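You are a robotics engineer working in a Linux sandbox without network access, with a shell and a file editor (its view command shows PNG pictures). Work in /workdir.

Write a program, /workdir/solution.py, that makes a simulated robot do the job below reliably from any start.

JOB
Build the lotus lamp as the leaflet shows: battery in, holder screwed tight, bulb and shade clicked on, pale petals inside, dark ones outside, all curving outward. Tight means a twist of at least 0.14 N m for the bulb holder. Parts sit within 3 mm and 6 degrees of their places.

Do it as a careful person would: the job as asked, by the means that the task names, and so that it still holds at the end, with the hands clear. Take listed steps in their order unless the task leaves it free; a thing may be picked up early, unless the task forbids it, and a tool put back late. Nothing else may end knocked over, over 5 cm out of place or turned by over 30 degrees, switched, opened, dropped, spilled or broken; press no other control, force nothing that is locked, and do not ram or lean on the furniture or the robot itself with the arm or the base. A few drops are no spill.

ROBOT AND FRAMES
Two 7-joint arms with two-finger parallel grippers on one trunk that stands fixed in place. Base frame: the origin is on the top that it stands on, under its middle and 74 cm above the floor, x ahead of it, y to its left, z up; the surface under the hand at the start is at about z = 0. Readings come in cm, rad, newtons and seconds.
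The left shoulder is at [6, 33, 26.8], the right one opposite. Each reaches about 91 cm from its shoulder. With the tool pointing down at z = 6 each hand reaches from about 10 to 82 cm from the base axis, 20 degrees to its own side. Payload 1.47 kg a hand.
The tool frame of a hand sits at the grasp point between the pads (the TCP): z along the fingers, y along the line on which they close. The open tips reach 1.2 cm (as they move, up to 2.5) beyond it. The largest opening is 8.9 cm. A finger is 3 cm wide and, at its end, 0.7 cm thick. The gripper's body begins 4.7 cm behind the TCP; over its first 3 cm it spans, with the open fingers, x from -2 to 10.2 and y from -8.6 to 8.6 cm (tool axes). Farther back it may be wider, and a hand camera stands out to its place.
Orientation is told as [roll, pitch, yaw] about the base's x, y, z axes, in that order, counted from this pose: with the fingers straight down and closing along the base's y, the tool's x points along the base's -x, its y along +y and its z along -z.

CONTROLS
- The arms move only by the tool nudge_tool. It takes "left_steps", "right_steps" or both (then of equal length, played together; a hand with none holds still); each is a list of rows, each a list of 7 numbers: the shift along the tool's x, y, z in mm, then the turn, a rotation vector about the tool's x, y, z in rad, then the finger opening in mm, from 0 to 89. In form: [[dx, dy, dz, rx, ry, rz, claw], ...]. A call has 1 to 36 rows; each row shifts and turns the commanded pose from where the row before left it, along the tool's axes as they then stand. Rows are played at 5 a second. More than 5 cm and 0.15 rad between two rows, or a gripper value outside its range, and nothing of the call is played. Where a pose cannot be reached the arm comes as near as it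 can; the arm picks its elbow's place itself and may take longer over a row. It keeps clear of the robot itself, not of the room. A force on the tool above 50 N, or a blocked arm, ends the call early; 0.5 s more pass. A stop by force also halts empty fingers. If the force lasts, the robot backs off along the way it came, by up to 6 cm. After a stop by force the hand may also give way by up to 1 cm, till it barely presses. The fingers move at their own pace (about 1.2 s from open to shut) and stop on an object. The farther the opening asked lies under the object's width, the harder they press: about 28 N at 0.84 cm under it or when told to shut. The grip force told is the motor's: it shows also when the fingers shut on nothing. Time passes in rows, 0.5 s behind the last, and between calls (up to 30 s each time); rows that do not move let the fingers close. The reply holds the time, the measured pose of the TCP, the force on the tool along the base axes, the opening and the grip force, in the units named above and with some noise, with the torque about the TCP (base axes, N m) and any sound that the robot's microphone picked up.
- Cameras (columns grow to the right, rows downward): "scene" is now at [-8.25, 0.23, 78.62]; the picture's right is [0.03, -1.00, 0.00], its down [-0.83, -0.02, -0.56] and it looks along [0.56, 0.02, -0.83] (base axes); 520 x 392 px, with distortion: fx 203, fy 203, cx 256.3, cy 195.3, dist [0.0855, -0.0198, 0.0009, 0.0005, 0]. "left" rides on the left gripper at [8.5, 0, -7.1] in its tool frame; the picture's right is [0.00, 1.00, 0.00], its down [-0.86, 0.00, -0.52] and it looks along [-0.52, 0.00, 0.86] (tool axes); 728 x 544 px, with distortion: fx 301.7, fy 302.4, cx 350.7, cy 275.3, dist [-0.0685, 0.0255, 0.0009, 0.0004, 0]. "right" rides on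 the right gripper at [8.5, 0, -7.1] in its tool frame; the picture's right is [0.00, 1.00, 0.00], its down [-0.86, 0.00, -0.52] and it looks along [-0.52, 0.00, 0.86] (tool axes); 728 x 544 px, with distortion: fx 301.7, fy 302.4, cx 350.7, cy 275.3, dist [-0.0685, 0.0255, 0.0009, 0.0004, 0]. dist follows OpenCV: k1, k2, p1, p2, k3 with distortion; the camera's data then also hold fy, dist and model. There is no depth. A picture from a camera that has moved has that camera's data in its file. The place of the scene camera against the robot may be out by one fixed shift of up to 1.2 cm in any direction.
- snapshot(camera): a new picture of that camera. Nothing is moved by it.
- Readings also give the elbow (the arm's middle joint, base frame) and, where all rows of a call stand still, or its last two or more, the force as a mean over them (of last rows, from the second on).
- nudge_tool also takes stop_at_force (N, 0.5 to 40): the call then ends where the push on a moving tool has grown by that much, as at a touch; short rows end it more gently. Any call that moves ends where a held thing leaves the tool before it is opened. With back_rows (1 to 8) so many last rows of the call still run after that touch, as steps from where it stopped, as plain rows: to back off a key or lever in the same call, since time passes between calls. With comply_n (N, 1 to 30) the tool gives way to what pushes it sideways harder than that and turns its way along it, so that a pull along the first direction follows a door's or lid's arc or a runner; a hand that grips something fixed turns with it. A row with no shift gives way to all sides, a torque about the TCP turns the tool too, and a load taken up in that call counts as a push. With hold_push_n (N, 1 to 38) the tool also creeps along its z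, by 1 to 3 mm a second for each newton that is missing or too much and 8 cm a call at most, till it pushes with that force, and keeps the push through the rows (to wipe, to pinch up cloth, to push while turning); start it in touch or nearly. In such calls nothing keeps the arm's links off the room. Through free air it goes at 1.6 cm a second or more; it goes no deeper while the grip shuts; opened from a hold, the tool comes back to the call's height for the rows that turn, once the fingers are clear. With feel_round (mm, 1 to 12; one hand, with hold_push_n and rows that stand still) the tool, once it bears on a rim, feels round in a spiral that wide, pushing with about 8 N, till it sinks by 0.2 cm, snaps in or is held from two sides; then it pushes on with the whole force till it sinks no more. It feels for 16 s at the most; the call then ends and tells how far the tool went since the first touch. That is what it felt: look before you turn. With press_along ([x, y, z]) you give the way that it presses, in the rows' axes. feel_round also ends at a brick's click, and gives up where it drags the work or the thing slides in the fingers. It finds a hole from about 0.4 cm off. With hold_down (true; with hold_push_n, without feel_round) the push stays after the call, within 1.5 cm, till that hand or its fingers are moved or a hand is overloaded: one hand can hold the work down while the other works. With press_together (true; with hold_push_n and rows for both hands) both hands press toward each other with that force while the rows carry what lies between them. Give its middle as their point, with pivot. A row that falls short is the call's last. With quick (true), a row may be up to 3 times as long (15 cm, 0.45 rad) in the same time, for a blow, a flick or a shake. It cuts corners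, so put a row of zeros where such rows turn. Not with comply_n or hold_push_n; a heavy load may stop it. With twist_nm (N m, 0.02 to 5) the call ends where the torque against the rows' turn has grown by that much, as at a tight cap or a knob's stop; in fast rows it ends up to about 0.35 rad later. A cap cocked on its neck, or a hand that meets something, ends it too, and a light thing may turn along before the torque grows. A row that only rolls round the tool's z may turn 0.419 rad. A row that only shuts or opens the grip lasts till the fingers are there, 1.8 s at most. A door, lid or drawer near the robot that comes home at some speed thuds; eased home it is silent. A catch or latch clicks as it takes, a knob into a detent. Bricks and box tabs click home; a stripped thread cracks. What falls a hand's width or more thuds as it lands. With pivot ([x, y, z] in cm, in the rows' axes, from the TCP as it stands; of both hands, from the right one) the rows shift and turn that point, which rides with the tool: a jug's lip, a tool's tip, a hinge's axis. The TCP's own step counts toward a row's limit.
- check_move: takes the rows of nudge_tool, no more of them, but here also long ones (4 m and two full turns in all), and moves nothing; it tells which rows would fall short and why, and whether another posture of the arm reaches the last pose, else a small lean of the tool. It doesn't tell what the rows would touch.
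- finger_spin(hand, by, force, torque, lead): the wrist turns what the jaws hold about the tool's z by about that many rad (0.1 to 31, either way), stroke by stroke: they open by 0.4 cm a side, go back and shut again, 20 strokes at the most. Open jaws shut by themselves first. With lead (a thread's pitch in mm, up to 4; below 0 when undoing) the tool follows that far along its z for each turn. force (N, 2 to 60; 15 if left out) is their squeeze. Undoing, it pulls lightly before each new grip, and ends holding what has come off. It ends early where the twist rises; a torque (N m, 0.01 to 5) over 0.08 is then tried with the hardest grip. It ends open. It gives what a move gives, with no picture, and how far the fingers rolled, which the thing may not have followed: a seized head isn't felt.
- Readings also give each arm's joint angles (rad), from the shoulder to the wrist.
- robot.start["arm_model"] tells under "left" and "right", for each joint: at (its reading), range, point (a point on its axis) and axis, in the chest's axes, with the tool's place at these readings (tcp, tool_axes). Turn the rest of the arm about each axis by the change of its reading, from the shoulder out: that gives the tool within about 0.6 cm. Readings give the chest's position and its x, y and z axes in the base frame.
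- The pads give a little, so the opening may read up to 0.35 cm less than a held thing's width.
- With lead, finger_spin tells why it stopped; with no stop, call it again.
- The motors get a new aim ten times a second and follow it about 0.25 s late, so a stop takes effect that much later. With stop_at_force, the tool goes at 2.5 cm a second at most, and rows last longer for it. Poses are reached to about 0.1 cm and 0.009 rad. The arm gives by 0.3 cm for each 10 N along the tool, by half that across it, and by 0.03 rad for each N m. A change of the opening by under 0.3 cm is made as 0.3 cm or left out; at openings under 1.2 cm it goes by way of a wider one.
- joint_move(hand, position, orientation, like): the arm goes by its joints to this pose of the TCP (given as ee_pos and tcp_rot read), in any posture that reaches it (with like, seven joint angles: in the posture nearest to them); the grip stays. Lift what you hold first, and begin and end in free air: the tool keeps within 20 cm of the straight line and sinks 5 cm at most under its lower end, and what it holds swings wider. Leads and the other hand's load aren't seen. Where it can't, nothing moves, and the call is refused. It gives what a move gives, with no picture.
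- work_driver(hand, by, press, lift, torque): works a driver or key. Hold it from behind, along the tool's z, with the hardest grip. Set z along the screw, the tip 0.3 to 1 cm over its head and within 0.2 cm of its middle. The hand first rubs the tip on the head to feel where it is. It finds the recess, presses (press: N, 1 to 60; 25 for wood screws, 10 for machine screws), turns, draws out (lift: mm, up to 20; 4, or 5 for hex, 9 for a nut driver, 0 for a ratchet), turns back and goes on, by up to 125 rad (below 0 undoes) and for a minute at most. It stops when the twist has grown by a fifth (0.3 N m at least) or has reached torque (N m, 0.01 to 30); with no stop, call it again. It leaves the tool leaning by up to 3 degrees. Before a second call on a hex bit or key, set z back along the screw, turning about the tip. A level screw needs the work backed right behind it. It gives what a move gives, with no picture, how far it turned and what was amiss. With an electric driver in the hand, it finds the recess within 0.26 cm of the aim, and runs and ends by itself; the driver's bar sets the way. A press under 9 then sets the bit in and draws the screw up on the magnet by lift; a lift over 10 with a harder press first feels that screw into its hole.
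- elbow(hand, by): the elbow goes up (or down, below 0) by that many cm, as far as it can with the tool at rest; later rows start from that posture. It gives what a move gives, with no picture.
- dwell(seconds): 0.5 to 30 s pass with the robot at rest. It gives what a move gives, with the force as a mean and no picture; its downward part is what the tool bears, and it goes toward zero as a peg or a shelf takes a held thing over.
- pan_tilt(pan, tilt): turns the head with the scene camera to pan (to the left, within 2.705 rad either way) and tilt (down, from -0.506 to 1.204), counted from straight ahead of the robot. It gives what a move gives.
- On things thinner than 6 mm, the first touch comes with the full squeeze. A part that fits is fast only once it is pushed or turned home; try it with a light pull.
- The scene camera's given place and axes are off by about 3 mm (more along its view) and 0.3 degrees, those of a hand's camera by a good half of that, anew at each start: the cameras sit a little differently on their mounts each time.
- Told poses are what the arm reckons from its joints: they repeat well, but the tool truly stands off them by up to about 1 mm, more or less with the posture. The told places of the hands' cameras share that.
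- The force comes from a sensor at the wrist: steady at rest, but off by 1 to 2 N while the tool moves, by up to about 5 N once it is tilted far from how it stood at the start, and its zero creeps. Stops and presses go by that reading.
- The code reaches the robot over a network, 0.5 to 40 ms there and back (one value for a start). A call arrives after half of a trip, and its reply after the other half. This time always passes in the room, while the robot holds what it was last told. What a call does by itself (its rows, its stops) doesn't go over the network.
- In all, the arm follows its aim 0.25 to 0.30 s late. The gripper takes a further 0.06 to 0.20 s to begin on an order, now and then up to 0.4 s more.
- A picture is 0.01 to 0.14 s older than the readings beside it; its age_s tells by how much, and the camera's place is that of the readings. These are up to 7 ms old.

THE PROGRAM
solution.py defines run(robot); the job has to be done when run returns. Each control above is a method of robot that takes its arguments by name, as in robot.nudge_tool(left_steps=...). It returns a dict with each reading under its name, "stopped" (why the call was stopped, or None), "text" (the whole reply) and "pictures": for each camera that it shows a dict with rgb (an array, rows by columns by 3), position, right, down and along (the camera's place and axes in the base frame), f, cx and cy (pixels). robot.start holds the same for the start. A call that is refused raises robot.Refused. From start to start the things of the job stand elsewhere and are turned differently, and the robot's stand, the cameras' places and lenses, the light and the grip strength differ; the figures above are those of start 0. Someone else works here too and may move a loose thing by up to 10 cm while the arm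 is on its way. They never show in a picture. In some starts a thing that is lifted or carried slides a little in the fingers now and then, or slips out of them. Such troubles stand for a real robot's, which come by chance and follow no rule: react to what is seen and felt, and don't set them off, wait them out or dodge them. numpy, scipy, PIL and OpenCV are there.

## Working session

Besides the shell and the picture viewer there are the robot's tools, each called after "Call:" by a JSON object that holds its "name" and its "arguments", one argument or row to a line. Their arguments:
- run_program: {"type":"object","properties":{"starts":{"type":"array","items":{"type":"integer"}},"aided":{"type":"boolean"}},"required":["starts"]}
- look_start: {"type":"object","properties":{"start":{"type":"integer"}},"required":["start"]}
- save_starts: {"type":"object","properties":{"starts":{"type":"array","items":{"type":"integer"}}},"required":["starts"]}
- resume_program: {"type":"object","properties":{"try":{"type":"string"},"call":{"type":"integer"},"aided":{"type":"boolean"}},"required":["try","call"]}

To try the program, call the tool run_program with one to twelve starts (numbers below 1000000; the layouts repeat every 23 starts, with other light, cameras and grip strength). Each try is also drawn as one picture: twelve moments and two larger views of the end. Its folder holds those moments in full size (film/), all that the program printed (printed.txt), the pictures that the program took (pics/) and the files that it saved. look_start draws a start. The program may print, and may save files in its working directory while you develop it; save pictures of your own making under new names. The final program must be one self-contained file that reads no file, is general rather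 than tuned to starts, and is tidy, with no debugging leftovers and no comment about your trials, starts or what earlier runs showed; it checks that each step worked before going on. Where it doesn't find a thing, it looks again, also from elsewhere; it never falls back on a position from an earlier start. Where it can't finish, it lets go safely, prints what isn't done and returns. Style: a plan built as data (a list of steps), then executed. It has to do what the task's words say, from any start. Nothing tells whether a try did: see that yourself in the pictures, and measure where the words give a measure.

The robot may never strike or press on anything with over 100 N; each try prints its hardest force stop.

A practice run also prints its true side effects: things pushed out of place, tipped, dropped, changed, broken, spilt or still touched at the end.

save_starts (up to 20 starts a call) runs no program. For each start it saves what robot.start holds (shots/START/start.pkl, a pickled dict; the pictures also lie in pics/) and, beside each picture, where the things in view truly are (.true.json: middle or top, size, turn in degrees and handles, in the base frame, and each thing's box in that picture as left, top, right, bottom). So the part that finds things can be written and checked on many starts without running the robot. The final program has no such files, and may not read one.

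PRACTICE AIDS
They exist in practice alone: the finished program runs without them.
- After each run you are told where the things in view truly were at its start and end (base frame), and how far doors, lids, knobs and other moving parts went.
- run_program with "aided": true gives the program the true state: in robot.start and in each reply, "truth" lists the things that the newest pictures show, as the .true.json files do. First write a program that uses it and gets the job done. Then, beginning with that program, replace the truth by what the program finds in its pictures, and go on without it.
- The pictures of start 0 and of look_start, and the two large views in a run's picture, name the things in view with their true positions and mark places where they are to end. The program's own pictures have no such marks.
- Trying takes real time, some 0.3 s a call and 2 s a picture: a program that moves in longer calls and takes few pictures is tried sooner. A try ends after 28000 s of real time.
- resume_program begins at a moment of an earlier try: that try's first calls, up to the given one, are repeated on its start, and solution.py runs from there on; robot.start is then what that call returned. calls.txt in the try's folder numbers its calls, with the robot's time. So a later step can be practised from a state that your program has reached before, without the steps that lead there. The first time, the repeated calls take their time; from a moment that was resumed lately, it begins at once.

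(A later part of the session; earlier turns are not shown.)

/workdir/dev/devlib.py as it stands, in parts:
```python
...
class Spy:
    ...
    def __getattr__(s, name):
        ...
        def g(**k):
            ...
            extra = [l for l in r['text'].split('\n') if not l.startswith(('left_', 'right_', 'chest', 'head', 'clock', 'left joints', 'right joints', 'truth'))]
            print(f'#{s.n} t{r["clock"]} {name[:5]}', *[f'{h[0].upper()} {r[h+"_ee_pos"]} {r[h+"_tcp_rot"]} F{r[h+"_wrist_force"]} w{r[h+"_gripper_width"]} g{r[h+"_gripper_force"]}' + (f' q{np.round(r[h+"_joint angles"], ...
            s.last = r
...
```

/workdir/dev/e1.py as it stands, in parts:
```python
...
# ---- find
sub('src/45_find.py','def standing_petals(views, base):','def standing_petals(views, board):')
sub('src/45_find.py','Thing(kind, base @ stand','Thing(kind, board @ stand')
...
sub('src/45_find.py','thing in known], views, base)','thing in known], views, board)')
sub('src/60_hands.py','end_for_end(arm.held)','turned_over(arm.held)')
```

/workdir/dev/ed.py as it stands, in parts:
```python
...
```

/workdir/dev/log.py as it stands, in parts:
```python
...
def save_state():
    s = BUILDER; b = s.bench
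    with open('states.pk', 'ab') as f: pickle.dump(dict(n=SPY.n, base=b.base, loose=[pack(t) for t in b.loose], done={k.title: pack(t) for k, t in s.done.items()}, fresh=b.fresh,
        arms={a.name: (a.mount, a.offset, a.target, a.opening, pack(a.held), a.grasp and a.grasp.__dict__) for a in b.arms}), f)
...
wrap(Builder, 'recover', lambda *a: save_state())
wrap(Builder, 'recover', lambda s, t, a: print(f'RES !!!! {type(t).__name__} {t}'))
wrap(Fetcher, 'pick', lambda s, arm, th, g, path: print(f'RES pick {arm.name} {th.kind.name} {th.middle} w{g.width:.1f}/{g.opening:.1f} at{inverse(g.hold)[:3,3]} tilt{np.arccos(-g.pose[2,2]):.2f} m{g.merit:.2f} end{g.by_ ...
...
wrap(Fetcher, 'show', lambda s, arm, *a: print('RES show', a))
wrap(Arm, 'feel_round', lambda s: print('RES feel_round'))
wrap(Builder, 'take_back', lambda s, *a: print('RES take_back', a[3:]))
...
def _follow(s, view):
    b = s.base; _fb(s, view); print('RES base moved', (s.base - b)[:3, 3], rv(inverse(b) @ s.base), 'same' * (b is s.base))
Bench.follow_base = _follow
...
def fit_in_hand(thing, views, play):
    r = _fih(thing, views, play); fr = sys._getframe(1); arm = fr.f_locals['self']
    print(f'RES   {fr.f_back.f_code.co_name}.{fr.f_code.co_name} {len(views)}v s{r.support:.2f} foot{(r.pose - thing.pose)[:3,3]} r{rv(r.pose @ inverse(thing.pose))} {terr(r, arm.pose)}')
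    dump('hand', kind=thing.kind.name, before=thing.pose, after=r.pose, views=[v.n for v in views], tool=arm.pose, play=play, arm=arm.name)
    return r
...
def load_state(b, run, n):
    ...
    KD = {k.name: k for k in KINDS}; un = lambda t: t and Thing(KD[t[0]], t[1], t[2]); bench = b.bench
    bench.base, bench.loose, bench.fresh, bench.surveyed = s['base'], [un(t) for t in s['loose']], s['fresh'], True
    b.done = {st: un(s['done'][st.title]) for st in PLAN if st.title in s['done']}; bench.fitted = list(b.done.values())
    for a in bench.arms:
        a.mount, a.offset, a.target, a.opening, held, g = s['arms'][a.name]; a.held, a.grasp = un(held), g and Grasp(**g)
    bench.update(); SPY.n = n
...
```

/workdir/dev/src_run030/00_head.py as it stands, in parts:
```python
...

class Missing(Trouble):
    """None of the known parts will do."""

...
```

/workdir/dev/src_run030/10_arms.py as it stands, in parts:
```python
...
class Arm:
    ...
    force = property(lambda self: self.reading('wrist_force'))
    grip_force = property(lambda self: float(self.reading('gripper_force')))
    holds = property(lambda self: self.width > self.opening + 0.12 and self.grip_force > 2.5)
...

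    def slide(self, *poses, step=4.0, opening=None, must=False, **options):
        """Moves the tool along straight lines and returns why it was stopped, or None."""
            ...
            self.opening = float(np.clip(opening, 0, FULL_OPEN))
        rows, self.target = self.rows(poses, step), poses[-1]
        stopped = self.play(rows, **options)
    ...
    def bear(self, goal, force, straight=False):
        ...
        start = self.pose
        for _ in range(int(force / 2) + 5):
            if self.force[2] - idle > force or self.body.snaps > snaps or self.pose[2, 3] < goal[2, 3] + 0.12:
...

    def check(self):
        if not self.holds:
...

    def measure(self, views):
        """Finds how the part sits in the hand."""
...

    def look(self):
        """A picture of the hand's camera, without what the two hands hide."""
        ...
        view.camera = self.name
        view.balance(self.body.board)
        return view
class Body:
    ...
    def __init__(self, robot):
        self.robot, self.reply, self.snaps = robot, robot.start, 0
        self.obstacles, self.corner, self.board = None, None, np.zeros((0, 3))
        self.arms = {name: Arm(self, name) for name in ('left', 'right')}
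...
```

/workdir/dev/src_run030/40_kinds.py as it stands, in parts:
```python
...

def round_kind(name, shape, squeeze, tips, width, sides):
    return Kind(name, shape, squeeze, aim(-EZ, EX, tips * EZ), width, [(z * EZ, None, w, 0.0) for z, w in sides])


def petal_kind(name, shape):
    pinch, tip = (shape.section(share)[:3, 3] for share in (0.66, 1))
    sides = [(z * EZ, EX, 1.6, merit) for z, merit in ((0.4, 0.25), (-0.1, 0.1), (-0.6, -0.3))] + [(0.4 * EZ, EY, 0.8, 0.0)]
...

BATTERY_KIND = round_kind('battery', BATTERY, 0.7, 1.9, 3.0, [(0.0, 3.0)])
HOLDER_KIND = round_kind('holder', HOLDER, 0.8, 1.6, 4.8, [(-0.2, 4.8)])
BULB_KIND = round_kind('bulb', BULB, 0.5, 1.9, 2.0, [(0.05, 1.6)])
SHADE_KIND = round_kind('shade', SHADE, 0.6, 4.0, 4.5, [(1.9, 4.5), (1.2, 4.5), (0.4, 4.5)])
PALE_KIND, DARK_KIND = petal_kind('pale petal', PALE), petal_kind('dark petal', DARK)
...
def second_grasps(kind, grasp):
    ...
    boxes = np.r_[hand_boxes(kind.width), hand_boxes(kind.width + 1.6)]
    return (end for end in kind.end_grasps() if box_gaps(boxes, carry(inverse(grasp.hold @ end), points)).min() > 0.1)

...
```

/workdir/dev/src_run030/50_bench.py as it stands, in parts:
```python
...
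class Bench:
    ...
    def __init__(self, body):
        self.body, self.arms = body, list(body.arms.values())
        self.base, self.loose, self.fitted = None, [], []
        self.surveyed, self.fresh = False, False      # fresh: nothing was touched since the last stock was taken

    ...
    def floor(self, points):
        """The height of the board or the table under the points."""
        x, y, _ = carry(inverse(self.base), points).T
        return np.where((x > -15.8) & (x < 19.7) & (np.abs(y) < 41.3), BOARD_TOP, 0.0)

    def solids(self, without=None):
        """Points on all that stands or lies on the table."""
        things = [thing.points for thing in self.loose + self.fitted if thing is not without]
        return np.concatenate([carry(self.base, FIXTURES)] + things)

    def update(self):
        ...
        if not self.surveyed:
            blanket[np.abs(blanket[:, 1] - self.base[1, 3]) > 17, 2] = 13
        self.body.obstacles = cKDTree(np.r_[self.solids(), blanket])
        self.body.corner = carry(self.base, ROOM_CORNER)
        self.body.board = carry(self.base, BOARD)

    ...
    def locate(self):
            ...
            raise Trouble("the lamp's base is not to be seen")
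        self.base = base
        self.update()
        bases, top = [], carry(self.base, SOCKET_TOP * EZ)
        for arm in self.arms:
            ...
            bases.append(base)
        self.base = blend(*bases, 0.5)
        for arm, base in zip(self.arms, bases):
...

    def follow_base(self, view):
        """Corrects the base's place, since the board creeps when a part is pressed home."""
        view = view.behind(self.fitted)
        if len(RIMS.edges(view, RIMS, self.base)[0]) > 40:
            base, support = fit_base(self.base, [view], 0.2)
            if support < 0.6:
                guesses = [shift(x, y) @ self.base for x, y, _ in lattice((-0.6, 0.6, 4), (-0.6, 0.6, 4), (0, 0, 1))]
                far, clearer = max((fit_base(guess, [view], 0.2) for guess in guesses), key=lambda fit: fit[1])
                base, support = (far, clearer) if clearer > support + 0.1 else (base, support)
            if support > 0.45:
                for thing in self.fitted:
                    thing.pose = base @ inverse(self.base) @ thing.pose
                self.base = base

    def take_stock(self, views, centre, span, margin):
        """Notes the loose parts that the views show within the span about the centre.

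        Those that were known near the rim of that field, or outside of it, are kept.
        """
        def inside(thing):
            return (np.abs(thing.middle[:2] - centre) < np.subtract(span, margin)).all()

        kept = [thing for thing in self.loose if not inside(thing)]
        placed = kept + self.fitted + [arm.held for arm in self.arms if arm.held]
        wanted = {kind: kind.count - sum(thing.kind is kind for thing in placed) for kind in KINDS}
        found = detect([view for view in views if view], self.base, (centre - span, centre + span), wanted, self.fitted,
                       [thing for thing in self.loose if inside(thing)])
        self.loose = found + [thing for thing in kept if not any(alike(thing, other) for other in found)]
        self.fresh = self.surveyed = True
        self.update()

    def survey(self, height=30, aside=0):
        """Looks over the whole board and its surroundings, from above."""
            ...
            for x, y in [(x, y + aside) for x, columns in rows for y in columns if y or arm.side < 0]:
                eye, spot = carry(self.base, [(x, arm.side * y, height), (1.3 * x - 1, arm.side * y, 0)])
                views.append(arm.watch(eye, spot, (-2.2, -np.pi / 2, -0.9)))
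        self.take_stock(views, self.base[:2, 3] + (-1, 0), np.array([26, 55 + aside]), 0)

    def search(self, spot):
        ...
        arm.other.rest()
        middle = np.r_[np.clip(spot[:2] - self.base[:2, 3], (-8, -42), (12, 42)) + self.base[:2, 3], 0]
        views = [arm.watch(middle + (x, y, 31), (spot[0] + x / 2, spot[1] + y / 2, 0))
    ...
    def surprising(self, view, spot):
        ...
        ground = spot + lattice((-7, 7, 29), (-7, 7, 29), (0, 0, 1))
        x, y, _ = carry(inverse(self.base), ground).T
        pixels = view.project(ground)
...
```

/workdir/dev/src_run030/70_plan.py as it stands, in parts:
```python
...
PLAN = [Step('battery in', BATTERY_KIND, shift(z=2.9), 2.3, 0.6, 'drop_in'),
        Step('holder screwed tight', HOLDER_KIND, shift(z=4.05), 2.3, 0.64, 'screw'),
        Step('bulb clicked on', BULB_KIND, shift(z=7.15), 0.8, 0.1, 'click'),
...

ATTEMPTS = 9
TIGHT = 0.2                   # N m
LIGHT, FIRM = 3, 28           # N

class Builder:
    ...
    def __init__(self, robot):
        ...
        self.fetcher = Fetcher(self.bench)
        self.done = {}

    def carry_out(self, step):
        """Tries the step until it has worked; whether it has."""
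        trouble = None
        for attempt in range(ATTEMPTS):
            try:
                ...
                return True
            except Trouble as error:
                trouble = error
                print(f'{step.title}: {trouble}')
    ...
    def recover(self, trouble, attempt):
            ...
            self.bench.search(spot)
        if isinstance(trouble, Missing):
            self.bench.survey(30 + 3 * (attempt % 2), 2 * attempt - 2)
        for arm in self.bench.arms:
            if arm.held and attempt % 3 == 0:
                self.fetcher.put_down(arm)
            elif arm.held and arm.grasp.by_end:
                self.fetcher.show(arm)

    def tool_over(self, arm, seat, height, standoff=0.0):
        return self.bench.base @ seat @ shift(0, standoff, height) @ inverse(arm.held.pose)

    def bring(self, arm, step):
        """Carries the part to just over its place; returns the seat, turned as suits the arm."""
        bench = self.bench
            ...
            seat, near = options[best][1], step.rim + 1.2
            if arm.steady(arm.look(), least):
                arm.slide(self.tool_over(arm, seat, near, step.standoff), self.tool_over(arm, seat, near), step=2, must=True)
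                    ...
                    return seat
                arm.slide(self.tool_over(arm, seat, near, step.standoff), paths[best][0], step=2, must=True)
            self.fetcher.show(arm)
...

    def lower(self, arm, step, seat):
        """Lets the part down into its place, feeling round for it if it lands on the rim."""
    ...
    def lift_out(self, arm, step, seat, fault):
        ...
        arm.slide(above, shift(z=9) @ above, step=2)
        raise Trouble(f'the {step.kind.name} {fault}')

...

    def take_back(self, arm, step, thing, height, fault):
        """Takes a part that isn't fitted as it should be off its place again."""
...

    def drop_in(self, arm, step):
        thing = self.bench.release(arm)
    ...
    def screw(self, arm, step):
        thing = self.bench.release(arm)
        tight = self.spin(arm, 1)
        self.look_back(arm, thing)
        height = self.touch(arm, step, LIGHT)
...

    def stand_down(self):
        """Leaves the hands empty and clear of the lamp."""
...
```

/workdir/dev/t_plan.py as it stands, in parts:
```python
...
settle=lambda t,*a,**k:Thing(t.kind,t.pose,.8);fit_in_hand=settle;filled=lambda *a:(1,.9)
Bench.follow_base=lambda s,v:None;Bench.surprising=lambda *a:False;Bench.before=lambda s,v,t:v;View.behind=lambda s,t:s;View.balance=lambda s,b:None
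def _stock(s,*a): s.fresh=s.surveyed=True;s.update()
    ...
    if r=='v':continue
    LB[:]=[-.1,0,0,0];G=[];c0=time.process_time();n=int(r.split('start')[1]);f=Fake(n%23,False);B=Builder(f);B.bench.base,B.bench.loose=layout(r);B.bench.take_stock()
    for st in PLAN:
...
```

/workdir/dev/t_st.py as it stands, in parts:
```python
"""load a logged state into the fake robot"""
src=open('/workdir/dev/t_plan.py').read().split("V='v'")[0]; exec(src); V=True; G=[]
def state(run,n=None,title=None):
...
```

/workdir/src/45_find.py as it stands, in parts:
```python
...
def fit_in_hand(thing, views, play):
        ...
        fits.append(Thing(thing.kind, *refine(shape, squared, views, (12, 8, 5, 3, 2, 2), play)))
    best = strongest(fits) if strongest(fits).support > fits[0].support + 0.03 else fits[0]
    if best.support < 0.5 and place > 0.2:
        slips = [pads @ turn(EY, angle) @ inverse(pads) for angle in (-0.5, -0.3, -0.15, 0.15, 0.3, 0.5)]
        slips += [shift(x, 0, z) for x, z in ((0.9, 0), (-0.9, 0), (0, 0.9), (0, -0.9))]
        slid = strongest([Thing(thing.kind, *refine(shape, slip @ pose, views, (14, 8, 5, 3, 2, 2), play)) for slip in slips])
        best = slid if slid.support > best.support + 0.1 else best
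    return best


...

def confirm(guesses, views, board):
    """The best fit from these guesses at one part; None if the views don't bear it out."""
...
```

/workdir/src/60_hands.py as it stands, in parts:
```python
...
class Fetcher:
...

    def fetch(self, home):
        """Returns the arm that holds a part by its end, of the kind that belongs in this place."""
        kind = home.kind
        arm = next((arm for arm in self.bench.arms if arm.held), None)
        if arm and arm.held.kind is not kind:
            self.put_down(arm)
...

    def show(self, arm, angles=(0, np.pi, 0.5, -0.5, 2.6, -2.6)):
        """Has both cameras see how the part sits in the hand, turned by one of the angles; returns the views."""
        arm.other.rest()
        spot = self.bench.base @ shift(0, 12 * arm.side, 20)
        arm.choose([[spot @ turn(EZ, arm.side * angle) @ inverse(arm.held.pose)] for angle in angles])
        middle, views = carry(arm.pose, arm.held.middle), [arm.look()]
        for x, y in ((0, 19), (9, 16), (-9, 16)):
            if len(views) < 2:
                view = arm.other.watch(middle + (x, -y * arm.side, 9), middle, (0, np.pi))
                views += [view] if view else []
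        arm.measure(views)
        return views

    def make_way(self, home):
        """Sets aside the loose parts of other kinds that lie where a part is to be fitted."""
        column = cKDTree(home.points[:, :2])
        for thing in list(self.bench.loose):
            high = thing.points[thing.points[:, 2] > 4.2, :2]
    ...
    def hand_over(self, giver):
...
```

```bash
cd /workdir/dev; cat > e6.py <<'EOF'
from ed import *
B='src/50_bench.py';A='src/10_arms.py';H='src/60_hands.py';P='src/70_plan.py';K='src/40_kinds.py'
# ---- bench
sub(B,"""        self.base, self.loose, self.fitted = None, [], []
""","""        self.board, self.base, self.loose, self.fitted = None, None, [], []
""")
between(B,"        x, y, _ = carry(inverse(self.base), points).T\n        return np.where","\n    def solids","        return floor_height(carry(inverse(self.board), points))\n")
sub(B,"[carry(self.base, FIXTURES)] + things","[carry(self.board, FIXTURES), carry(self.base, BASE_POINTS)] + things")
sub(B,"blanket[:, 1] - self.base[1, 3]","blanket[:, 1] - self.board[1, 3]")
sub(B,"carry(self.base, ROOM_CORNER)","carry(self.board, ROOM_CORNER)")
sub(B,"self.body.board = carry(self.base, BOARD)","self.body.wood = carry(self.board, BOARD)")
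sub(A,"view.balance(self.body.board)","view.balance(self.body.wood)")
sub(A,"self.obstacles, self.corner, self.board =","self.obstacles, self.corner, self.wood =")
sub(B,"        self.base = base\n        self.update()\n        bases,","        self.board = self.base = base\n        self.update()\n        bases,")
sub(B,"        self.base = blend(*bases, 0.5)","        self.board = self.base = blend(*bases, 0.5)")
between(B,"    def follow_base","    def take_stock",'''    def follow_base(self, view):
        """Corrects the place of the lamp's base, which slides when it is pushed; whether the view bears it out."""
        def moved(base):
            return [Thing(thing.kind, base @ inverse(self.base) @ thing.pose) for thing in self.fitted]

        def fit(base):
            clear = view.behind(moved(base))
            return fit_base(base, [clear], 0.2) if len(RIMS.edges(clear, RIMS, base)[0]) > 30 else (base, 0.0)

        base, support = fit(self.base)
        found = find_base([view], np.arctan2(self.base[1, 0], self.base[0, 0])) if support < 0.6 else None
        if found is not None:
            far, clearer = fit(found)
            base, support = (far, clearer) if clearer > max(support + 0.1, 0.52) else (base, support)
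        if support > 0.45:
            for thing, there in zip(self.fitted, moved(base)):
                thing.pose = there.pose
            self.base = base
            self.update()
        return support > 0.45

    def look_for_base(self):
        """Has an empty hand look at the lamp's base, from one side after another, until it is made out."""
        arm = next(arm for arm in self.arms[::-1] if not arm.held)
        top = carry(self.base, SOCKET_TOP * EZ)
        arm.other.rest()
        for x, y, z in ((0, 0, 26), (10, 12, 19), (-6, 15, 19)):
            view = arm.watch(top + (x, y * arm.side, z), top)
            if view and self.follow_base(view):
                return

''')
sub(B,"if view], self.base, (centre","if view], self.board, (centre")
sub(B,"eye, spot = carry(self.base,","eye, spot = carry(self.board,")
sub(B,"self.take_stock(views, self.base[:2, 3] +","self.take_stock(views, self.board[:2, 3] +")
sub(B,"np.clip(spot[:2] - self.base[:2, 3], (-8, -42), (12, 42)) + self.base[:2, 3]","np.clip(spot[:2] - self.board[:2, 3], (-8, -42), (12, 42)) + self.board[:2, 3]")
sub(B,"carry(inverse(self.base), ground)","carry(inverse(self.board), ground)")
# ---- head
sub('src/00_head.py','''class Missing(Trouble):''','''class Awkward(Trouble):
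    """A part is held in a way that is of no use."""


class Misfit(Trouble):
    """A part doesn't go into its place."""


class Missing(Trouble):''')
# ---- arms
sub(A,"""    grip_force =""","""    torque = property(lambda self: self.reading('wrist_torque'))
    grip_force =""")
sub(A,"def slide(self, *poses, step=4.0, opening=None,","def slide(self, *poses, step=4.0, turn_step=0.14, opening=None,")
sub(A,"self.rows(poses, step), poses[-1]","self.rows(poses, step, turn_step), poses[-1]")
sub(A,"for _ in range(int(force / 2) + 5):","for _ in range(int((start - goal)[2, 3] / 0.15 + force / 2) + 2):")
sub(A,'''    def check(self):''','''    def roll_room(self):
        """By how much the wrist can still turn the tool about its z axis."""
        tools, _, axes = self.chain.forward(self.joints[None])
        return self.chain.high[6] - self.joints[6] * np.sign(axes[0, 6] @ tools[0, :3, 2])

    def check(self):''')
between(A,"    def measure(self, views):","    def look(self):",'''    def make_out(self, views):
        """Finds how the part sits in the hand; whether the views show it."""
        self.check()
        views, play = [view.within(self.pose, 0.04 if view.camera == self.name else 0.12) for view in views], (0.5, 0.15)
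        seeds = [self.held] + [fit_in_hand(self.held, [view], play) for view in views if len(views) > 1]
        fit = foremost([fit_in_hand(seed, views, play) for seed in seeds], 0.04)
        if fit.support > 0.3:
            self.held = fit
        return fit.support > 0.3

    def measure(self, views):
        if not self.make_out(views):
            raise Trouble(f'the {self.held.kind.name} in the {self.name} hand is not to be made out')

    def steady(self, view, least):
        """Whether the hand's own view shows, with at least this support, that the part hasn't slid in the fingers."""
        self.check()
        near, far = (fit_in_hand(self.held, [view.within(self.pose, 0.04)], play) for play in ((0.1, 0.02), (0.4, 0.1)))
        slid = apart(far.pose, self.held.pose)[0] > 0.4 and far.support > near.support + 0.08
        self.held = far if slid else near
        return not slid and max(near.support, far.support) > least

''')
F='src/45_find.py'
between(F,"    best = strongest(fits) if strongest(fits).support","    if best.support < 0.5","    best = foremost(fits, 0.03)\n")
between(F,"        slid = strongest([Thing","    return best\n",'''        slid = [Thing(thing.kind, *refine(shape, slip @ pose, views, (14, 8, 5, 3, 2, 2), play)) for slip in slips]
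        best = foremost([best] + slid, 0.1)
''')
sub(F,'''def confirm(guesses''','''def foremost(fits, margin):
    """The first of the fits, unless another is better by the margin."""
    return strongest(fits) if strongest(fits).support > fits[0].support + margin else fits[0]


def confirm(guesses''')
# ---- kinds
between(K,"def round_kind","def petal_kind",'''def round_kind(name, shape, squeeze, tips, width, sides):
    lengthwise = (shape.middle, EZ, 2 * shape.middle[2], -0.8)
    return Kind(name, shape, squeeze, aim(-EZ, EX, tips * EZ), width, [(z * EZ, None, w, 0.0) for z, w in sides] + [lengthwise])


''')
sub(K,"[(0.0, 3.0)])","[(0.0, 3.0), (1.7, 3.0)])")
sub(K,"[(-0.2, 4.8)])","[(-0.2, 4.8), (1.5, 4.8)])")
sub(K,"[(0.05, 1.6)])","[(0.05, 1.6), (2.6, 2.0), (3.8, 2.0)])")
sub(K,"[(1.9, 4.5), (1.2, 4.5), (0.4, 4.5)]","[(z, 4.5) for z in (0.4, 1.2, 1.9, 3.2, 4.3, 5.4)]")
sub(K,"    return (end for end in kind.end_grasps() if box_gaps","    ends = kind.end_grasps() if abs(grasp.hold[1, 2]) < 0.8 else []\n    return (end for end in ends if box_gaps")
# ---- hands
between(H,'''    def show(self, arm''',"    def make_way",'''    def show(self, arm, angles=(0, np.pi, 0.5, -0.5, 2.6, -2.6)):
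        """Holds the part up, turned by one of the angles, and inspects it."""
        arm.other.rest()
        spot = self.bench.board @ shift(0, 12 * arm.side, 20)
        arm.choose([[spot @ turn(EZ, arm.side * angle) @ inverse(arm.held.pose)] for angle in angles])
        return self.inspect(arm)

    @staticmethod
    def inspect(arm):
        """Has both cameras see how the part sits in the hand; returns the views."""
        middle, views = carry(arm.pose, arm.held.middle), [arm.look()]
        for x, y in ((0, 19), (9, 16), (-9, 16)):
            if len(views) < 2:
                view = arm.other.watch(middle + (x, -y * arm.side, 9), middle, (0, np.pi))
                views += [view] if view else []
        arm.measure(views)
        return views

''')
sub(H,'''            if seen.support < 0.3 or filled(seen, views[-1:])[1] < 0.5 or np.linalg.norm(seen.middle - thing.middle) > 1.3:
''','''            full = filled(seen, views[-1:])[1] > (0.5 if thing.kind.is_petal else 0.35)
            if seen.support < 0.3 or not full or np.linalg.norm(seen.middle - thing.middle) > 1.3:
''')
sub(H,'''            thing.pose = seen.pose
''','''            thing.pose = foremost([seen, settle(turned_over(seen), views, (12, 8, 5, 3, 2, 2))], 0.08).pose
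            if thing.pose is not seen.pose:
                raise Trouble(f'the {thing.kind.name} lies the other way round')
''')
sub(H,'''        if arm.slide(lifted, step=0.5, stop_at_force=12):
            self.failures''','''        if arm.slide(lifted, step=0.5, stop_at_force=12):
            arm.check()
            self.failures''')
sub(H,'''        view = giver.look()
        giver.measure([view])
''','''        views = [giver.look()]
        if not giver.make_out(views):
            views = self.inspect(giver)
''')
sub(H,"giver.measure([view, taker.look()])","giver.measure(views + [taker.look()])")
sub(H,"raise Trouble(f'the {kind.name} is not held so","raise Awkward(f'the {kind.name} is not held so")
sub(H,"raise Trouble(f'the hands find no place","raise Awkward(f'the hands find no place")
sub(H,"carry(self.bench.base, (0, giver.side * y, 22))","carry(self.bench.board, (0, giver.side * y, 22))")
sub(H,"spots = carry(bench.base, lattice","spots = carry(bench.board, lattice")
sub(H,'''        arm.slide(shift(z=4) @ goals[best])
        arm.feel(goals[best], 3)
''','''        arm.slide(shift(z=4) @ goals[best], must=True)
        if arm.feel(goals[best], 3) > 1.5:
            raise Changed(f'something is in the way of laying the {thing.kind.name} down', carry(goals[best], thing.middle))
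''')
# ---- plan
sub(P,"2.3, 0.64, 'screw'","2.3, 0.95, 'screw'")
sub(P,"ATTEMPTS = 9\nTIGHT = 0.2                   # N m\n","ATTEMPTS = 12\nTIGHT = 0.25                  # N m\nPITCH = 0.2                   # of the holder's thread\n")
sub(P,"        self.done = {}\n","        self.done, self.setbacks = {}, 0              # setbacks: with the part that is in hand\n")
sub(P,"        trouble = None\n","        trouble, self.setbacks = None, 0\n")
between(P,"        if isinstance(trouble, Missing):","    def tool_over",'''        if isinstance(trouble, Missing):
            self.bench.survey(30 + 3 * (attempt % 2), 2 * (attempt % 4) - 2)
        if isinstance(trouble, Misfit):
            self.bench.look_for_base()
        arm = self.fetcher.laden()
        self.setbacks = self.setbacks + 1 if arm else 0
        if arm and (isinstance(trouble, Awkward) or self.setbacks > 2):
            self.fetcher.put_down(arm)
            self.setbacks = 0
        elif arm and arm.grasp.by_end:
            self.fetcher.show(arm)

''')
sub(H,'''        kind = home.kind
        arm = next((arm for arm in self.bench.arms if arm.held), None)
''','''        kind, arm = home.kind, self.laden()
''')
sub(H,'''    def fetch(self, home):''','''    def laden(self):
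        return next((arm for arm in self.bench.arms if arm.held), None)

    def fetch(self, home):''')
between(P,"            if arm.steady(arm.look(), least):","                arm.slide(self.tool_over(arm, seat, near, step.standoff), paths",'''            if self.look_ahead(arm, least):
                arm.slide(self.tool_over(arm, seat, near, step.standoff), self.tool_over(arm, seat, near), step=2, must=True)
                if self.look_ahead(arm, least):
                    return seat
''')
sub(P,'''    def lower(self''','''    def look_ahead(self, arm, least):
        """Looks at the part in hand and at the lamp below; whether the part sits as it did."""
        view, before = arm.look(), self.bench.base
        steady = arm.steady(view, least)
        self.bench.follow_base(view.behind([Thing(arm.held.kind, arm.pose @ arm.held.pose)]))
        if apart(before, self.bench.base)[0] > 1.5:
            raise Trouble('the lamp has moved')
        return steady

    def lower(self''')
sub(P,'''        raise Trouble(f'the {step.kind.name} {fault}')''','''        raise Misfit(f'the {step.kind.name} {fault}')''')
between(P,"    def take_back","    def drop_in",'''    def hand_on(self, arm, step, height):
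        """The tool's pose, turned as it is now, in the end grasp on a round part that stands this high over its seat."""
        tips = self.bench.base @ step.seat @ shift(z=height) @ step.kind.tips
        return aim(-EZ, arm.pose[:3, 0], tips[:3, 3]) @ shift(z=-tip_reach(step.kind.width))

    def take_back(self, arm, step, thing, height, fault):
        """Takes a part that isn't fitted as it should be off its place again."""
        if height > -0.5:
            thing.pose = self.bench.base @ step.seat @ shift(z=max(height, 0))
            goal = self.hand_on(arm, step, max(height, 0))
            arm.feel(goal, 4)
            if step.kind is HOLDER_KIND:
                self.spin(arm, -30, 3 * TIGHT)
            if self.fetcher.squeeze(arm, step.kind, step.kind.width):
                self.bench.loose.remove(thing)
                arm.held = Thing(step.kind, inverse(step.kind.end_grasps()[0]))
                self.lift_out(arm, step, inverse(self.bench.base) @ goal @ arm.held.pose, fault)
        raise Changed(f'the {step.kind.name} {fault}', thing.middle)

    def spin(self, arm, angle, torque):
        """Spins the holder on or off by about this angle; whether it was stopped by this torque."""
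        reply = self.body.call('finger_spin', hand=arm.name, by=angle, force=25, torque=torque,
                               lead=10 * PITCH * np.sign(angle))
        arm.target, arm.opening = arm.pose, arm.width
        return 'torque asked' in str(reply['stopped'])

    def tighten(self, arm, stroke=2.4):
        """Turns the holder on by one stroke, the last of it in small steps; whether the wrist then feels it tight."""
        arm.slide(arm.target @ turn(EZ, min(0, arm.roll_room() - stroke - 0.6)), turn_step=0.3, must=True)
        if not self.fetcher.squeeze(arm, HOLDER_KIND, HOLDER_KIND.width):
            arm.grip(7)
            return False
        idle = arm.torque[2]
        arm.slide(arm.target @ turn(EZ, stroke) @ shift(z=PITCH * stroke / (2 * np.pi)), turn_step=0.1, twist_nm=0.1)
        for _ in range(12):
            if 0.06 < arm.torque[2] - idle < TIGHT:
                arm.slide(arm.target @ turn(EZ, 0.05))
        tight = arm.torque[2] - idle >= TIGHT
        arm.grip(7)
        return tight

''')
sub(P,'''        tight = self.spin(arm, 1)
''','''        arm.grip(7)
        arm.ease(self.hand_on(arm, step, step.rest - 0.1))
        tight = self.spin(arm, 15.5, TIGHT) or any(self.tighten(arm) for _ in range(5))
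''')
EOF
python3 e6.py && cd .. && ./mk.sh src/*.py && echo ok
```

```text
ok
```

```bash
cd /workdir/dev; cat > e7.py <<'EOF'
from ed import *
P='src/70_plan.py'
sub(P,"inverse(self.bench.base) @ goal @ arm.held.pose, fault)","inverse(self.bench.base) @ self.hand_on(arm, step, 0) @ arm.held.pose, fault)")
sub(P,'''            goal = self.hand_on(arm, step, max(height, 0))
            arm.feel(goal, 4)
''','''            arm.feel(self.hand_on(arm, step, max(height, 0)), 4)
''')
sub(P,'''            except Trouble as error:
                trouble = error''','''            except Exception as error:
                trouble = error''')
between(P,"    def stand_down",None,'''    def build(self):
        self.bench.locate()
        self.bench.survey()
        for step in PLAN:
            if not self.carry_out(step):
                return

    def stand_down(self):
        """Leaves the hands empty and clear of the lamp."""
        for _ in range(3 * (self.bench.base is not None)):
            try:
                self.stand_back()
                if self.fetcher.laden():
                    self.fetcher.put_down(self.fetcher.laden())
                for arm in self.bench.arms:
                    arm.rest()
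                return
            except Trouble as trouble:
                print(f'standing down: {trouble}')


def run(robot):
    builder = Builder(robot)
    try:
        builder.build()
    except Trouble as trouble:
        print(trouble)
    builder.stand_down()
    left = [step.title for step in PLAN if step not in builder.done]
    print(f'Not done: {", ".join(left)}.' if left else 'The lamp is built.')
''')
L='dev/log.py'
sub(L,"dict(n=SPY.n, base=b.base,","dict(n=SPY.n, base=b.base, board=b.board,")
sub(L,"    bench.base, bench.loose,","    bench.board = s.get('board', s['base'])\n    bench.base, bench.loose,")
sub(L,"b = s.base; _fb(s, view); print('RES base moved', (s.base - b)[:3, 3], rv(inverse(b) @ s.base), 'same' * (b is s.base))","b = s.base; r = _fb(s, view); print('RES base moved', (s.base - b)[:3, 3], rv(inverse(b) @ s.base), 'same' * (b is s.base)); return r")
sub(L,"print(f'RES !!!! {type(t).__name__} {t}'))","print(f'RES !!!! {type(t).__name__} {t}', '' if isinstance(t, Trouble) else 'RES EXC ' + ''.join(traceback.format_exception(t))))")
sub(L,"r = _fih(thing, views, play); fr = sys._getframe(1); arm = fr.f_locals['self']","r = _fih(thing, views, play); fr = sys._getframe(1)\n    while fr.f_code.co_name[0] == '<': fr = fr.f_back\n    arm = fr.f_locals['self']")
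sub(L,"wrap(Arm, 'feel_round'","wrap(Builder, 'tighten', None, lambda r, s, arm: print('RES tighten', r))\nwrap(Bench, 'look_for_base', lambda s: print('RES look_for_base'))\nwrap(Arm, 'feel_round'")
sub('dev/devlib.py',"""(f' q{np.round(r[h+"_joint angles"],1)}' if name=='joint_move' else '')""","""(f' q{np.round(r[h+"_joint angles"],1)}' if name=='joint_move' else f' T{r[h+"_wrist_torque"][2]}')""")
sub('dev/res.py',"    for a in bench.arms:\n        a.mount","    bench.board = bench.base\n    for a in bench.arms:\n        a.mount")
T='dev/t_plan.py'
sub(T,"B.bench.base,B.bench.loose=layout(r);","B.bench.base,B.bench.loose=layout(r);B.bench.board=B.bench.base;")
sub(T,"Bench.follow_base=lambda s,v:None","Bench.follow_base=lambda s,v:True")
EOF
python3 e7.py; cat t_8.py; timeout 500 python3 t_8.py 2>&1 | tail -20
```

```text
from off import *
def mirrored(thing):
    shape = thing.kind.shape
    centre = shift(*shape.skin.mean(0))
    return Thing(thing.kind, thing.pose @ centre @ turn(unit(shape.section(1)[:3, 3] - 0.8*EZ), np.pi) @ inverse(centre), thing.support)
for run in ('030_start0','030_start12'):
    R=Run(run);print(run)
    for t in R.things:
        if t['tag']=='pick' and 'petal' in t['kind'] and len(t['views'])==1:
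            vs=[R.view(n) for n in t['views']];th=Thing(KD[t['kind']],t['after'])
            a=settle(th,vs,(5,3,2,2),(.4,.1));m=settle(mirrored(th),vs,(14,10,7,5,3,2,2),(1.0,.3))
            print(f"{t['kind'][0]}{t['n']}:{a.support:.2f}/{m.support:.2f}",end=' ')
    print()
    for t in R.things:
        if t['tag']=='stock' and len(t['views'])>10:
            vs=[R.view(n) for n in t['views']]
            for k,T,s in t['loose']:
                if 'petal' in k:
                    th=Thing(KD[k],T);near=best_views(vs,th);a=settle(th,near,(5,3,2));m=settle(settle(mirrored(th),near,(10,7,5,3,2,2)),near,(5,3,2))
                    print(f"{k[0]}{th.middle[:2].round().astype(int)}:{a.support:.2f}/{m.support:.2f}",end=' ')
            print()
030_start0
p301:0.95/0.73 p339:0.96/0.76 p378:0.82/0.62 p414:0.95/0.74 d453:0.83/0.74 p477:0.89/0.79 p516:0.97/0.78 p555:0.89/0.73 p593:0.95/0.74 d630:0.83/0.78 d669:0.83/0.70 d707:0.74/0.60 d746:0.68/0.60 d784:0.74/0.62 d849:0.69/0.80 d904:0.04/0.05 d914:0.83/0.59 d951:0.76/0.74 d1024:0.84/0.78 
d[42 25]:0.61/0.33 d[51  7]:0.78/0.61 d[38 42]:0.69/0.48 d[38 20]:0.65/0.47 d[52 30]:0.72/0.55 d[49 23]:0.66/0.52 d[30 39]:0.68/0.48 d[32 31]:0.70/0.60 p[ 51 -14]:0.83/0.69 p[ 57 -42]:0.84/0.56 p[61  7]:0.85/0.66 p[61 -4]:0.80/0.58 p[ 48 -40]:0.82/0.60 p[ 62 -19]:0.82/0.61 p[ 36 -20]:0.74/0.59 p[ 39 -26]:0.69/0.57 
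d[42 25]:0.62/0.36 d[51  8]:0.72/0.55 d[38 42]:0.73/0.52 d[52 30]:0.75/0.60 d[38 20]:0.66/0.54 d[30 39]:0.68/0.47 d[49 23]:0.67/0.52 d[32 31]:0.66/0.57 p[ 57 -42]:0.87/0.61 p[ 48 -40]:0.84/0.63 p[ 51 -14]:0.84/0.69 p[61  7]:0.84/0.66 p[61 -4]:0.79/0.60 p[ 62 -19]:0.83/0.61 p[ 36 -20]:0.74/0.63 p[ 39 -26]:0.69/0.58 
d[60 29]:0.78/0.59 
030_start12
p252:0.97/0.75 p291:0.93/0.82 p329:0.94/0.75 p367:0.89/0.78 p406:0.92/0.71 p450:0.92/0.73 p490:0.92/0.74 p529:0.89/0.77 d570:0.60/0.39 d593:0.78/0.63 d637:0.82/0.58 d676:0.81/0.55 d714:0.84/0.51 d739:0.86/0.74 d776:0.76/0.75 d832:0.82/0.68 d852:0.84/0.68 d926:0.85/0.60 d954:0.90/0.82 
d[42 30]:0.67/0.34 d[30 41]:0.81/0.57 d[60 47]:0.75/0.54 d[54 26]:0.75/0.40 d[38 20]:0.78/0.46 d[41 37]:0.77/0.56 d[59 12]:0.63/0.49 d[53 12]:0.68/0.47 p[ 48 -37]:0.89/0.64 p[59 -3]:0.81/0.58 p[ 51 -11]:0.88/0.66 p[ 40 -12]:0.82/0.72 p[ 41 -23]:0.89/0.70 p[ 55 -40]:0.86/0.46 p[ 30 -25]:0.80/0.56 p[ 28 -29]:0.87/0.53 
d[53 12]:0.63/0.55 
```

```bash
cd /workdir/dev; cat > e8.py <<'EOF'
from ed import *
sub('src/60_hands.py',"settle(turned_over(seen), views, (12, 8, 5, 3, 2, 2))], 0.08)","settle(turned_over(seen), views, (14, 10, 7, 5, 3, 2, 2))], 0.07)")
EOF
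python3 e8.py; cat > t_3.py <<'EOF'
exec(open('t_st.py').read())
for run,n in (('030_start5',300),('030_start6',948),('030_start8',200)):
    B,st=state(run,n);print(run,st.title);diagnose(B,st)
    print(B.carry_out(st))
EOF
timeout 550 python3 t_3.py 2>&1 | tail -40
```

```text
030_start5 shade clicked on
shade [55.92 14.31  3.12] axis [ 0.17 -0.98 -0.  ] low 0.85 poses 122 ranked 125 second 56 covers 0
   merits [2.02 2.02 1.93 1.93 1.92] reach [np.int64(60), np.int64(31)]
   pick l shade [56. 14.  3.] w4.5/5.9 at [-1.1 -0.   4.3] tilt 0.00 m2.02 t0 cpu5
True
030_start6 dark petal in socket 8
dark petal [65.22 10.56  0.99] axis [0.19 0.92 0.34] low -0.55 poses 23 ranked 46 second 32 covers 0
   merits [1.89 1.88 1.78 1.75 1.68] reach [np.int64(0), np.int64(0)]
dark petal in socket 8: no dark petal can be grasped
dark petal in socket 8: no dark petal can be grasped
dark petal in socket 8: no dark petal can be grasped
dark petal in socket 8: no dark petal can be grasped
dark petal in socket 8: no dark petal can be grasped
dark petal in socket 8: no dark petal can be grasped
dark petal in socket 8: no dark petal can be grasped
dark petal in socket 8: no dark petal can be grasped
dark petal in socket 8: no dark petal can be grasped
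dark petal in socket 8: no dark petal can be grasped
dark petal in socket 8: no dark petal can be grasped
dark petal in socket 8: no dark petal can be grasped
False
030_start8 bulb clicked on
bulb [53.37 -3.68  1.86] axis [-0.51 -0.86  0.05] low 0.9 poses 24 ranked 9 second 0 covers 0
   merits [0.74 0.74 0.44 0.44 0.28] reach [np.int64(7), np.int64(9)]
   pick r bulb [53. -4.  2.] w4.6/6.0 at [-1.6 -0.1  2.3] tilt 0.05 m0.74 t2 cpu31
   pick r bulb [60. -4.  2.] w1.6/3.0 at [-1.8 -0.1  0.1] tilt 0.00 m2.01 t27 cpu33
True
```

```bash
cd /workdir/dev; cat > t_10.py <<'EOF'
exec(open('t_st.py').read())
B,st=state('030_start6',948);b=B.bench
t=[t for t in b.loose if t.kind is st.kind][0];print(t.pose)
gs=rank_grasps(t,b.solids(t),b.floor)
for g in gs[::2]: print(g.pose[:3,3],'z',g.pose[:3,2],'y',g.pose[:3,1],round(g.width,1),round(g.merit,2))
L,R=b.arms
for a in b.arms:
  for lean in (0,.2,.4,-.2):
    print(a.name,lean,[x for x in range(60,82) if np.isfinite(a.postures([shift(x,10,2)@turn(EY,lean)@frame(FINGERS_DOWN)@turn(EZ,r) for r in (1.57,-1.57)])[1].min())][-1:])
R_=Run('030_start6');vs=[R_.view(k) for k in R_.m if 900<k<1000]
mont([show(v,[(t.kind.shape,t.pose)],(120,90),2) for v in best_views(vs,t,3)],3)
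EOF
timeout 550 python3 t_10.py 2>&1 | tail -40
```

```text
[[ 0.92 -0.33  0.19 64.7 ]
 [-0.05  0.38  0.92  3.96]
 [-0.38 -0.86  0.34  0.59]
 [ 0.    0.    0.    1.  ]]
[65.66 11.2   1.99] z [-0.38  0.02 -0.93] y [-0.92  0.05  0.38] 5.4 1.89
[65.6  10.06  1.99] z [-0.38  0.02 -0.93] y [-0.92  0.05  0.38] 5.4 1.78
[65.56  3.82  2.72] z [-0.38  0.02 -0.93] y [ 0.92 -0.05 -0.38] 1.6 1.68
[65.54  8.79  2.02] z [-0.38  0.02 -0.93] y [ 0.92 -0.05 -0.38] 5.3 1.63
[65.69  9.24  2.31] z [-0.38 -0.28 -0.88] y [ 0.92 -0.05 -0.38] 5.3 1.54
[65.81 11.19  2.35] z [-0.38  0.02 -0.93] y [-0.92  0.05  0.38] 5.4 1.5
[65.76 10.05  2.38] z [-0.38  0.02 -0.93] y [ 0.92 -0.05 -0.38] 5.4 1.48
[65.77 13.09  2.01] z [-0.38  0.02 -0.93] y [ 0.92 -0.05 -0.38] 5.4 1.43
[65.75 10.65  2.28] z [-0.35  0.31 -0.88] y [-0.92  0.05  0.38] 5.4 1.41
[65.81 11.73  2.28] z [-0.38 -0.28 -0.88] y [-0.92  0.05  0.38] 5.4 1.37
[65.75  9.84  2.38] z [-0.34 -0.55 -0.76] y [ 0.92 -0.05 -0.38] 5.3 1.35
[65.88 13.08  2.29] z [-0.38  0.02 -0.93] y [-0.92  0.05  0.38] 5.4 1.33
[65.86 12.52  2.3 ] z [-0.35  0.31 -0.88] y [ 0.92 -0.05 -0.38] 5.4 1.28
[65.85 11.77  2.37] z [-0.28  0.58 -0.76] y [-0.92  0.05  0.38] 5.4 1.23
[65.82 11.23  2.37] z [-0.34 -0.55 -0.76] y [ 0.92 -0.05 -0.38] 5.4 1.22
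[65.82 11.23  2.37] z [-0.34 -0.55 -0.76] y [-0.92  0.05  0.38] 5.4 1.17
[65.85  9.36  2.69] z [-0.38 -0.28 -0.88] y [ 0.92 -0.05 -0.38] 5.3 1.14
[65.69  9.55  2.28] z [-0.35  0.31 -0.88] y [ 0.92 -0.05 -0.38] 5.4 1.06
[65.85 11.77  2.37] z [-0.28  0.58 -0.76] y [ 0.92 -0.05 -0.38] 5.4 1.03
[65.69  4.22  3.  ] z [-0.38 -0.28 -0.88] y [ 0.92 -0.05 -0.38] 1.6 0.98
[65.9  10.09  2.72] z [-0.34 -0.55 -0.76] y [ 0.92 -0.05 -0.38] 5.3 0.95
[65.69  4.22  3.  ] z [-0.38 -0.28 -0.88] y [-0.92  0.05  0.38] 1.6 0.78
[65.63  8.32  2.3 ] z [-0.35  0.31 -0.88] y [ 0.92 -0.05 -0.38] 5.3 0.53
left 0 [71]
left 0.2 [66]
left 0.4 [61]
left -0.2 [73]
right 0 [61]
right 0.2 []
right 0.4 []
right -0.2 [65]
```

View /workdir/v/a.png

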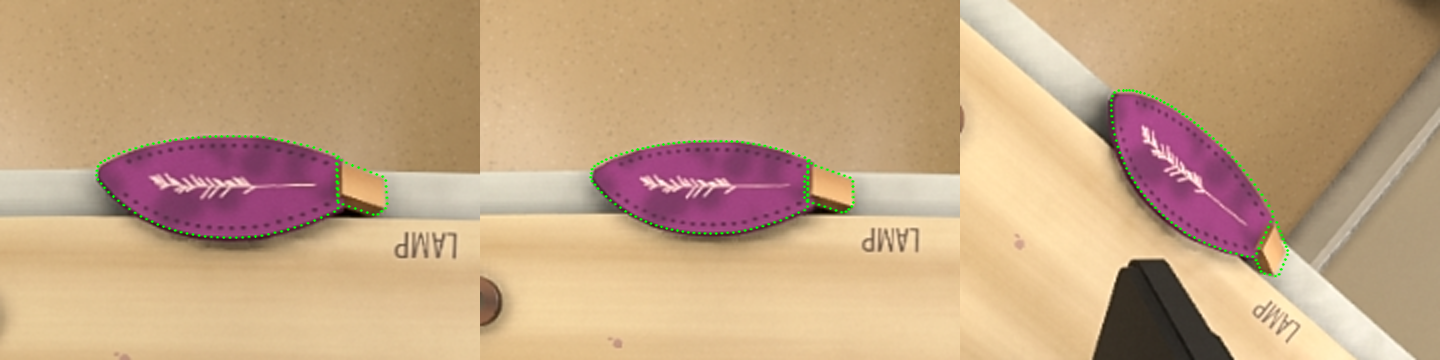

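```bash
cd /workdir/dev; cat > t_11.py <<'EOF'
from off import *
for t in stream('/workdir/runs/030_start6/things.pk'):
    if t['tag']=='stock': print(t['n'],[Thing(KD[k],T).middle.round(0).tolist() for k,T,s in t['loose'] if k=='dark petal'])
EOF
python3 t_11.py; grep -E "====|!!!!|heard" ../runs/030_start6/log.txt | cut -c1-110 | grep -v "====" | head -30
```

```text
54 [[49.0, 37.0, 3.0], [59.0, 42.0, 2.0], [54.0, 28.0, 3.0], [60.0, 25.0, 2.0], [37.0, 25.0, 2.0], [65.0, 11.0, 1.0], [34.0, 36.0, 3.0], [33.0, 30.0, 3.0]]
145 [[49.0, 37.0, 3.0], [59.0, 42.0, 2.0], [54.0, 28.0, 3.0], [60.0, 25.0, 2.0], [37.0, 25.0, 2.0], [65.0, 11.0, 1.0], [34.0, 36.0, 3.0], [33.0, 30.0, 3.0]]
593 [[58.0, -12.0, 1.0], [49.0, 37.0, 3.0], [59.0, 42.0, 2.0], [60.0, 25.0, 2.0], [37.0, 25.0, 2.0], [65.0, 11.0, 1.0], [34.0, 36.0, 3.0], [33.0, 30.0, 3.0]]
771 [[58.0, -10.0, 1.0], [65.0, 11.0, 1.0], [59.0, 42.0, 2.0], [37.0, 25.0, 2.0]]
870 [[37.0, 25.0, 2.0], [65.0, 11.0, 1.0]]
908 [[37.0, 26.0, 2.0], [65.0, 11.0, 1.0]]
984 [[65.0, 11.0, 1.0]]
1021 [[65.0, 11.0, 1.0]]
1058 [[65.0, 11.0, 1.0]]
1092 [[65.0, 11.0, 1.0]]
1130 [[65.0, 11.0, 1.0]]
1164 [[65.0, 11.0, 1.0]]
1198 [[65.0, 11.0, 1.0]]
1233 [[65.0, 11.0, 1.0]]
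#197 t357.4 nudge R [44.11, 2.17, 14.08] [-0.01, -0.009, 1.496] F[-0.9, -1.2, 15.6] w0.0 g22.2  heard: snap
#251 t427.2 nudge L [44.14, 1.92, 16.22] [-0.009, 0.005, 1.498] F[-1.8, 2.0, 18.7] w0.0 g21.8  heard: snap
RES !!!! Changed the dark petal is stuck
RES !!!! Missing no dark petal can be grasped
RES !!!! Missing no dark petal can be grasped
RES !!!! Missing no dark petal can be grasped
RES !!!! Missing no dark petal can be grasped
RES !!!! Missing no dark petal can be grasped
RES !!!! Missing no dark petal can be grasped
RES !!!! Missing no dark petal can be grasped
RES !!!! Missing no dark petal can be grasped
RES !!!! Missing no dark petal can be grasped
```

```bash
cd /workdir/dev; cat > t_10.py <<'EOF'
exec(open('t_st.py').read())
B,st=state('030_start6',948);b=B.bench
t=[t for t in b.loose if t.kind is st.kind][0];kind,pose=t.kind,t.pose;floor=b.floor;print(b.board[:3,3])
edges = carry(pose, kind.shape.marks)
for spot, axis, usual, merit in kind.sides[:8]:
    print('spot',spot)
    for (closing, cost), tilt in itertools.product(closings(pose, axis)[:3], (0,)):
            along = spin(tilt * closing) @ unit(closing[2] * closing - EZ)
            axes = aim(along, np.cross(closing, along), carry(pose, spot))
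            local = carry(inverse(axes), edges)
            beyond = np.maximum(np.abs(local[:, 0]), local[:, 2]) - 1.5
            local, widest = local[beyond < 0], np.ptp(local[beyond < 0.35, 1])
            low, high = local[:, 1].min(), local[:, 1].max()
            contact = max(local[np.abs(local[:, 1] - y) < 0.1, 2].mean() for y in (low, high))
            tips = axes @ shift(0, (low + high) / 2, contact)
            print('  ',closing,round(high-low,2),round(widest,2),round(contact,2),carry(tips,[(0,(low-high)/2,0),(0,(high-low)/2,0)]).ravel(),round(headroom(tips, high - low, high - low + 1.1, floor),2))
EOF
timeout 550 python3 t_10.py 2>&1 | tail -40
```

```text
[44.06  1.98 -0.  ]
spot [0.  0.  0.4]
   [ 0.92 -0.05 -0.38] 1.6 1.89 -0.16 [64.09  4.36  1.17 65.57  4.28  0.57] 0.57
   [ 0.98 -0.05 -0.19] 1.84 2.0 0.06 [63.9   4.38  0.83 65.7   4.28  0.48] 0.19
   [ 1.   -0.05  0.  ] 2.0 2.18 0.02 [63.86  4.38  0.71 65.86  4.27  0.71] -0.17
spot [-0.  -0.  -0.1]
   [ 0.92 -0.05 -0.38] 1.6 1.6 -0.28 [64.04  3.9   1.12 65.52  3.82  0.52] 0.52
   [ 0.98 -0.05 -0.19] 1.81 1.84 -0.07 [63.87  3.91  0.79 65.64  3.81  0.44] 0.15
   [ 1.   -0.05  0.  ] 1.95 2.0 -0.15 [63.83  3.91  0.71 65.79  3.81  0.71] -0.17
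spot [-0.  -0.  -0.6]
   [ 0.92 -0.05 -0.38] 1.6 1.6 -0.37 [63.98  3.44  1.03 65.46  3.36  0.43] 0.43
   [ 0.98 -0.05 -0.19] 1.76 1.79 -0.19 [63.83  3.45  0.73 65.56  3.35  0.39] -0.15
   [ 1.   -0.05  0.  ] 1.86 1.91 -0.28 [63.81  3.45  0.67 65.67  3.35  0.67] -0.21
spot [0.  0.  0.4]
   [-0.33  0.38 -0.86] 1.94 2.23 -0.46 [64.64  4.47  1.3  64.    5.22 -0.36] -2.32
   [-0.57  0.66 -0.5 ] 4.29 4.77 0.5 [65.34  3.67  0.65 62.91  6.49 -1.48] -2.98
   [-0.71  0.5  -0.5 ] 2.56 3.03 0.48 [65.52  3.81  0.7  63.69  5.08 -0.57] -2.07
spot [0.   1.43 4.66]
   [ 0.92 -0.05 -0.38] 5.32 5.35 0.14 [62.59  8.94  1.81 67.5   8.68 -0.2 ] 0.93
   [ 0.98 -0.05 -0.19] 5.28 5.32 0.63 [62.36  8.96  0.84 67.53  8.68 -0.18] -0.04
   [ 1.   -0.05  0.  ] 5.05 5.08 0.98 [62.51  8.95 -0.04 67.55  8.68 -0.04] -0.92
spot [0.   2.06 5.79]
   [ 0.92 -0.05 -0.38] 5.4 5.4 0.06 [62.58 10.22  1.74 67.57  9.95 -0.31] 0.86
   [ 0.98 -0.05 -0.19] 5.36 5.36 0.56 [62.35 10.23  0.75 67.6   9.95 -0.29] -0.13
   [ 1.   -0.05  0.  ] 5.13 5.13 0.89 [62.5  10.23 -0.12 67.63  9.95 -0.12] -1.0
spot [0.   2.59 6.81]
   [ 0.92 -0.05 -0.38] 5.4 5.4 -0.03 [62.63 11.36  1.71 67.62 11.09 -0.33] 0.83
   [ 0.98 -0.05 -0.19] 5.36 5.36 0.47 [62.41 11.38  0.73 67.66 11.09 -0.31] -0.15
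   [ 1.   -0.05  0.  ] 5.13 5.13 0.84 [62.56 11.37 -0.17 67.69 11.09 -0.17] -1.05
spot [0.   3.35 8.54]
   [ 0.92 -0.05 -0.38] 5.35 5.38 -0.02 [62.73 13.25  1.63 67.67 12.99 -0.4 ] 0.75
   [ 0.98 -0.05 -0.19] 5.32 5.35 0.44 [62.51 13.27  0.68 67.72 12.98 -0.35] -0.2
   [ 1.   -0.05  0.  ] 5.09 5.11 0.85 [62.67 13.26 -0.25 67.75 12.98 -0.25] -1.13
```

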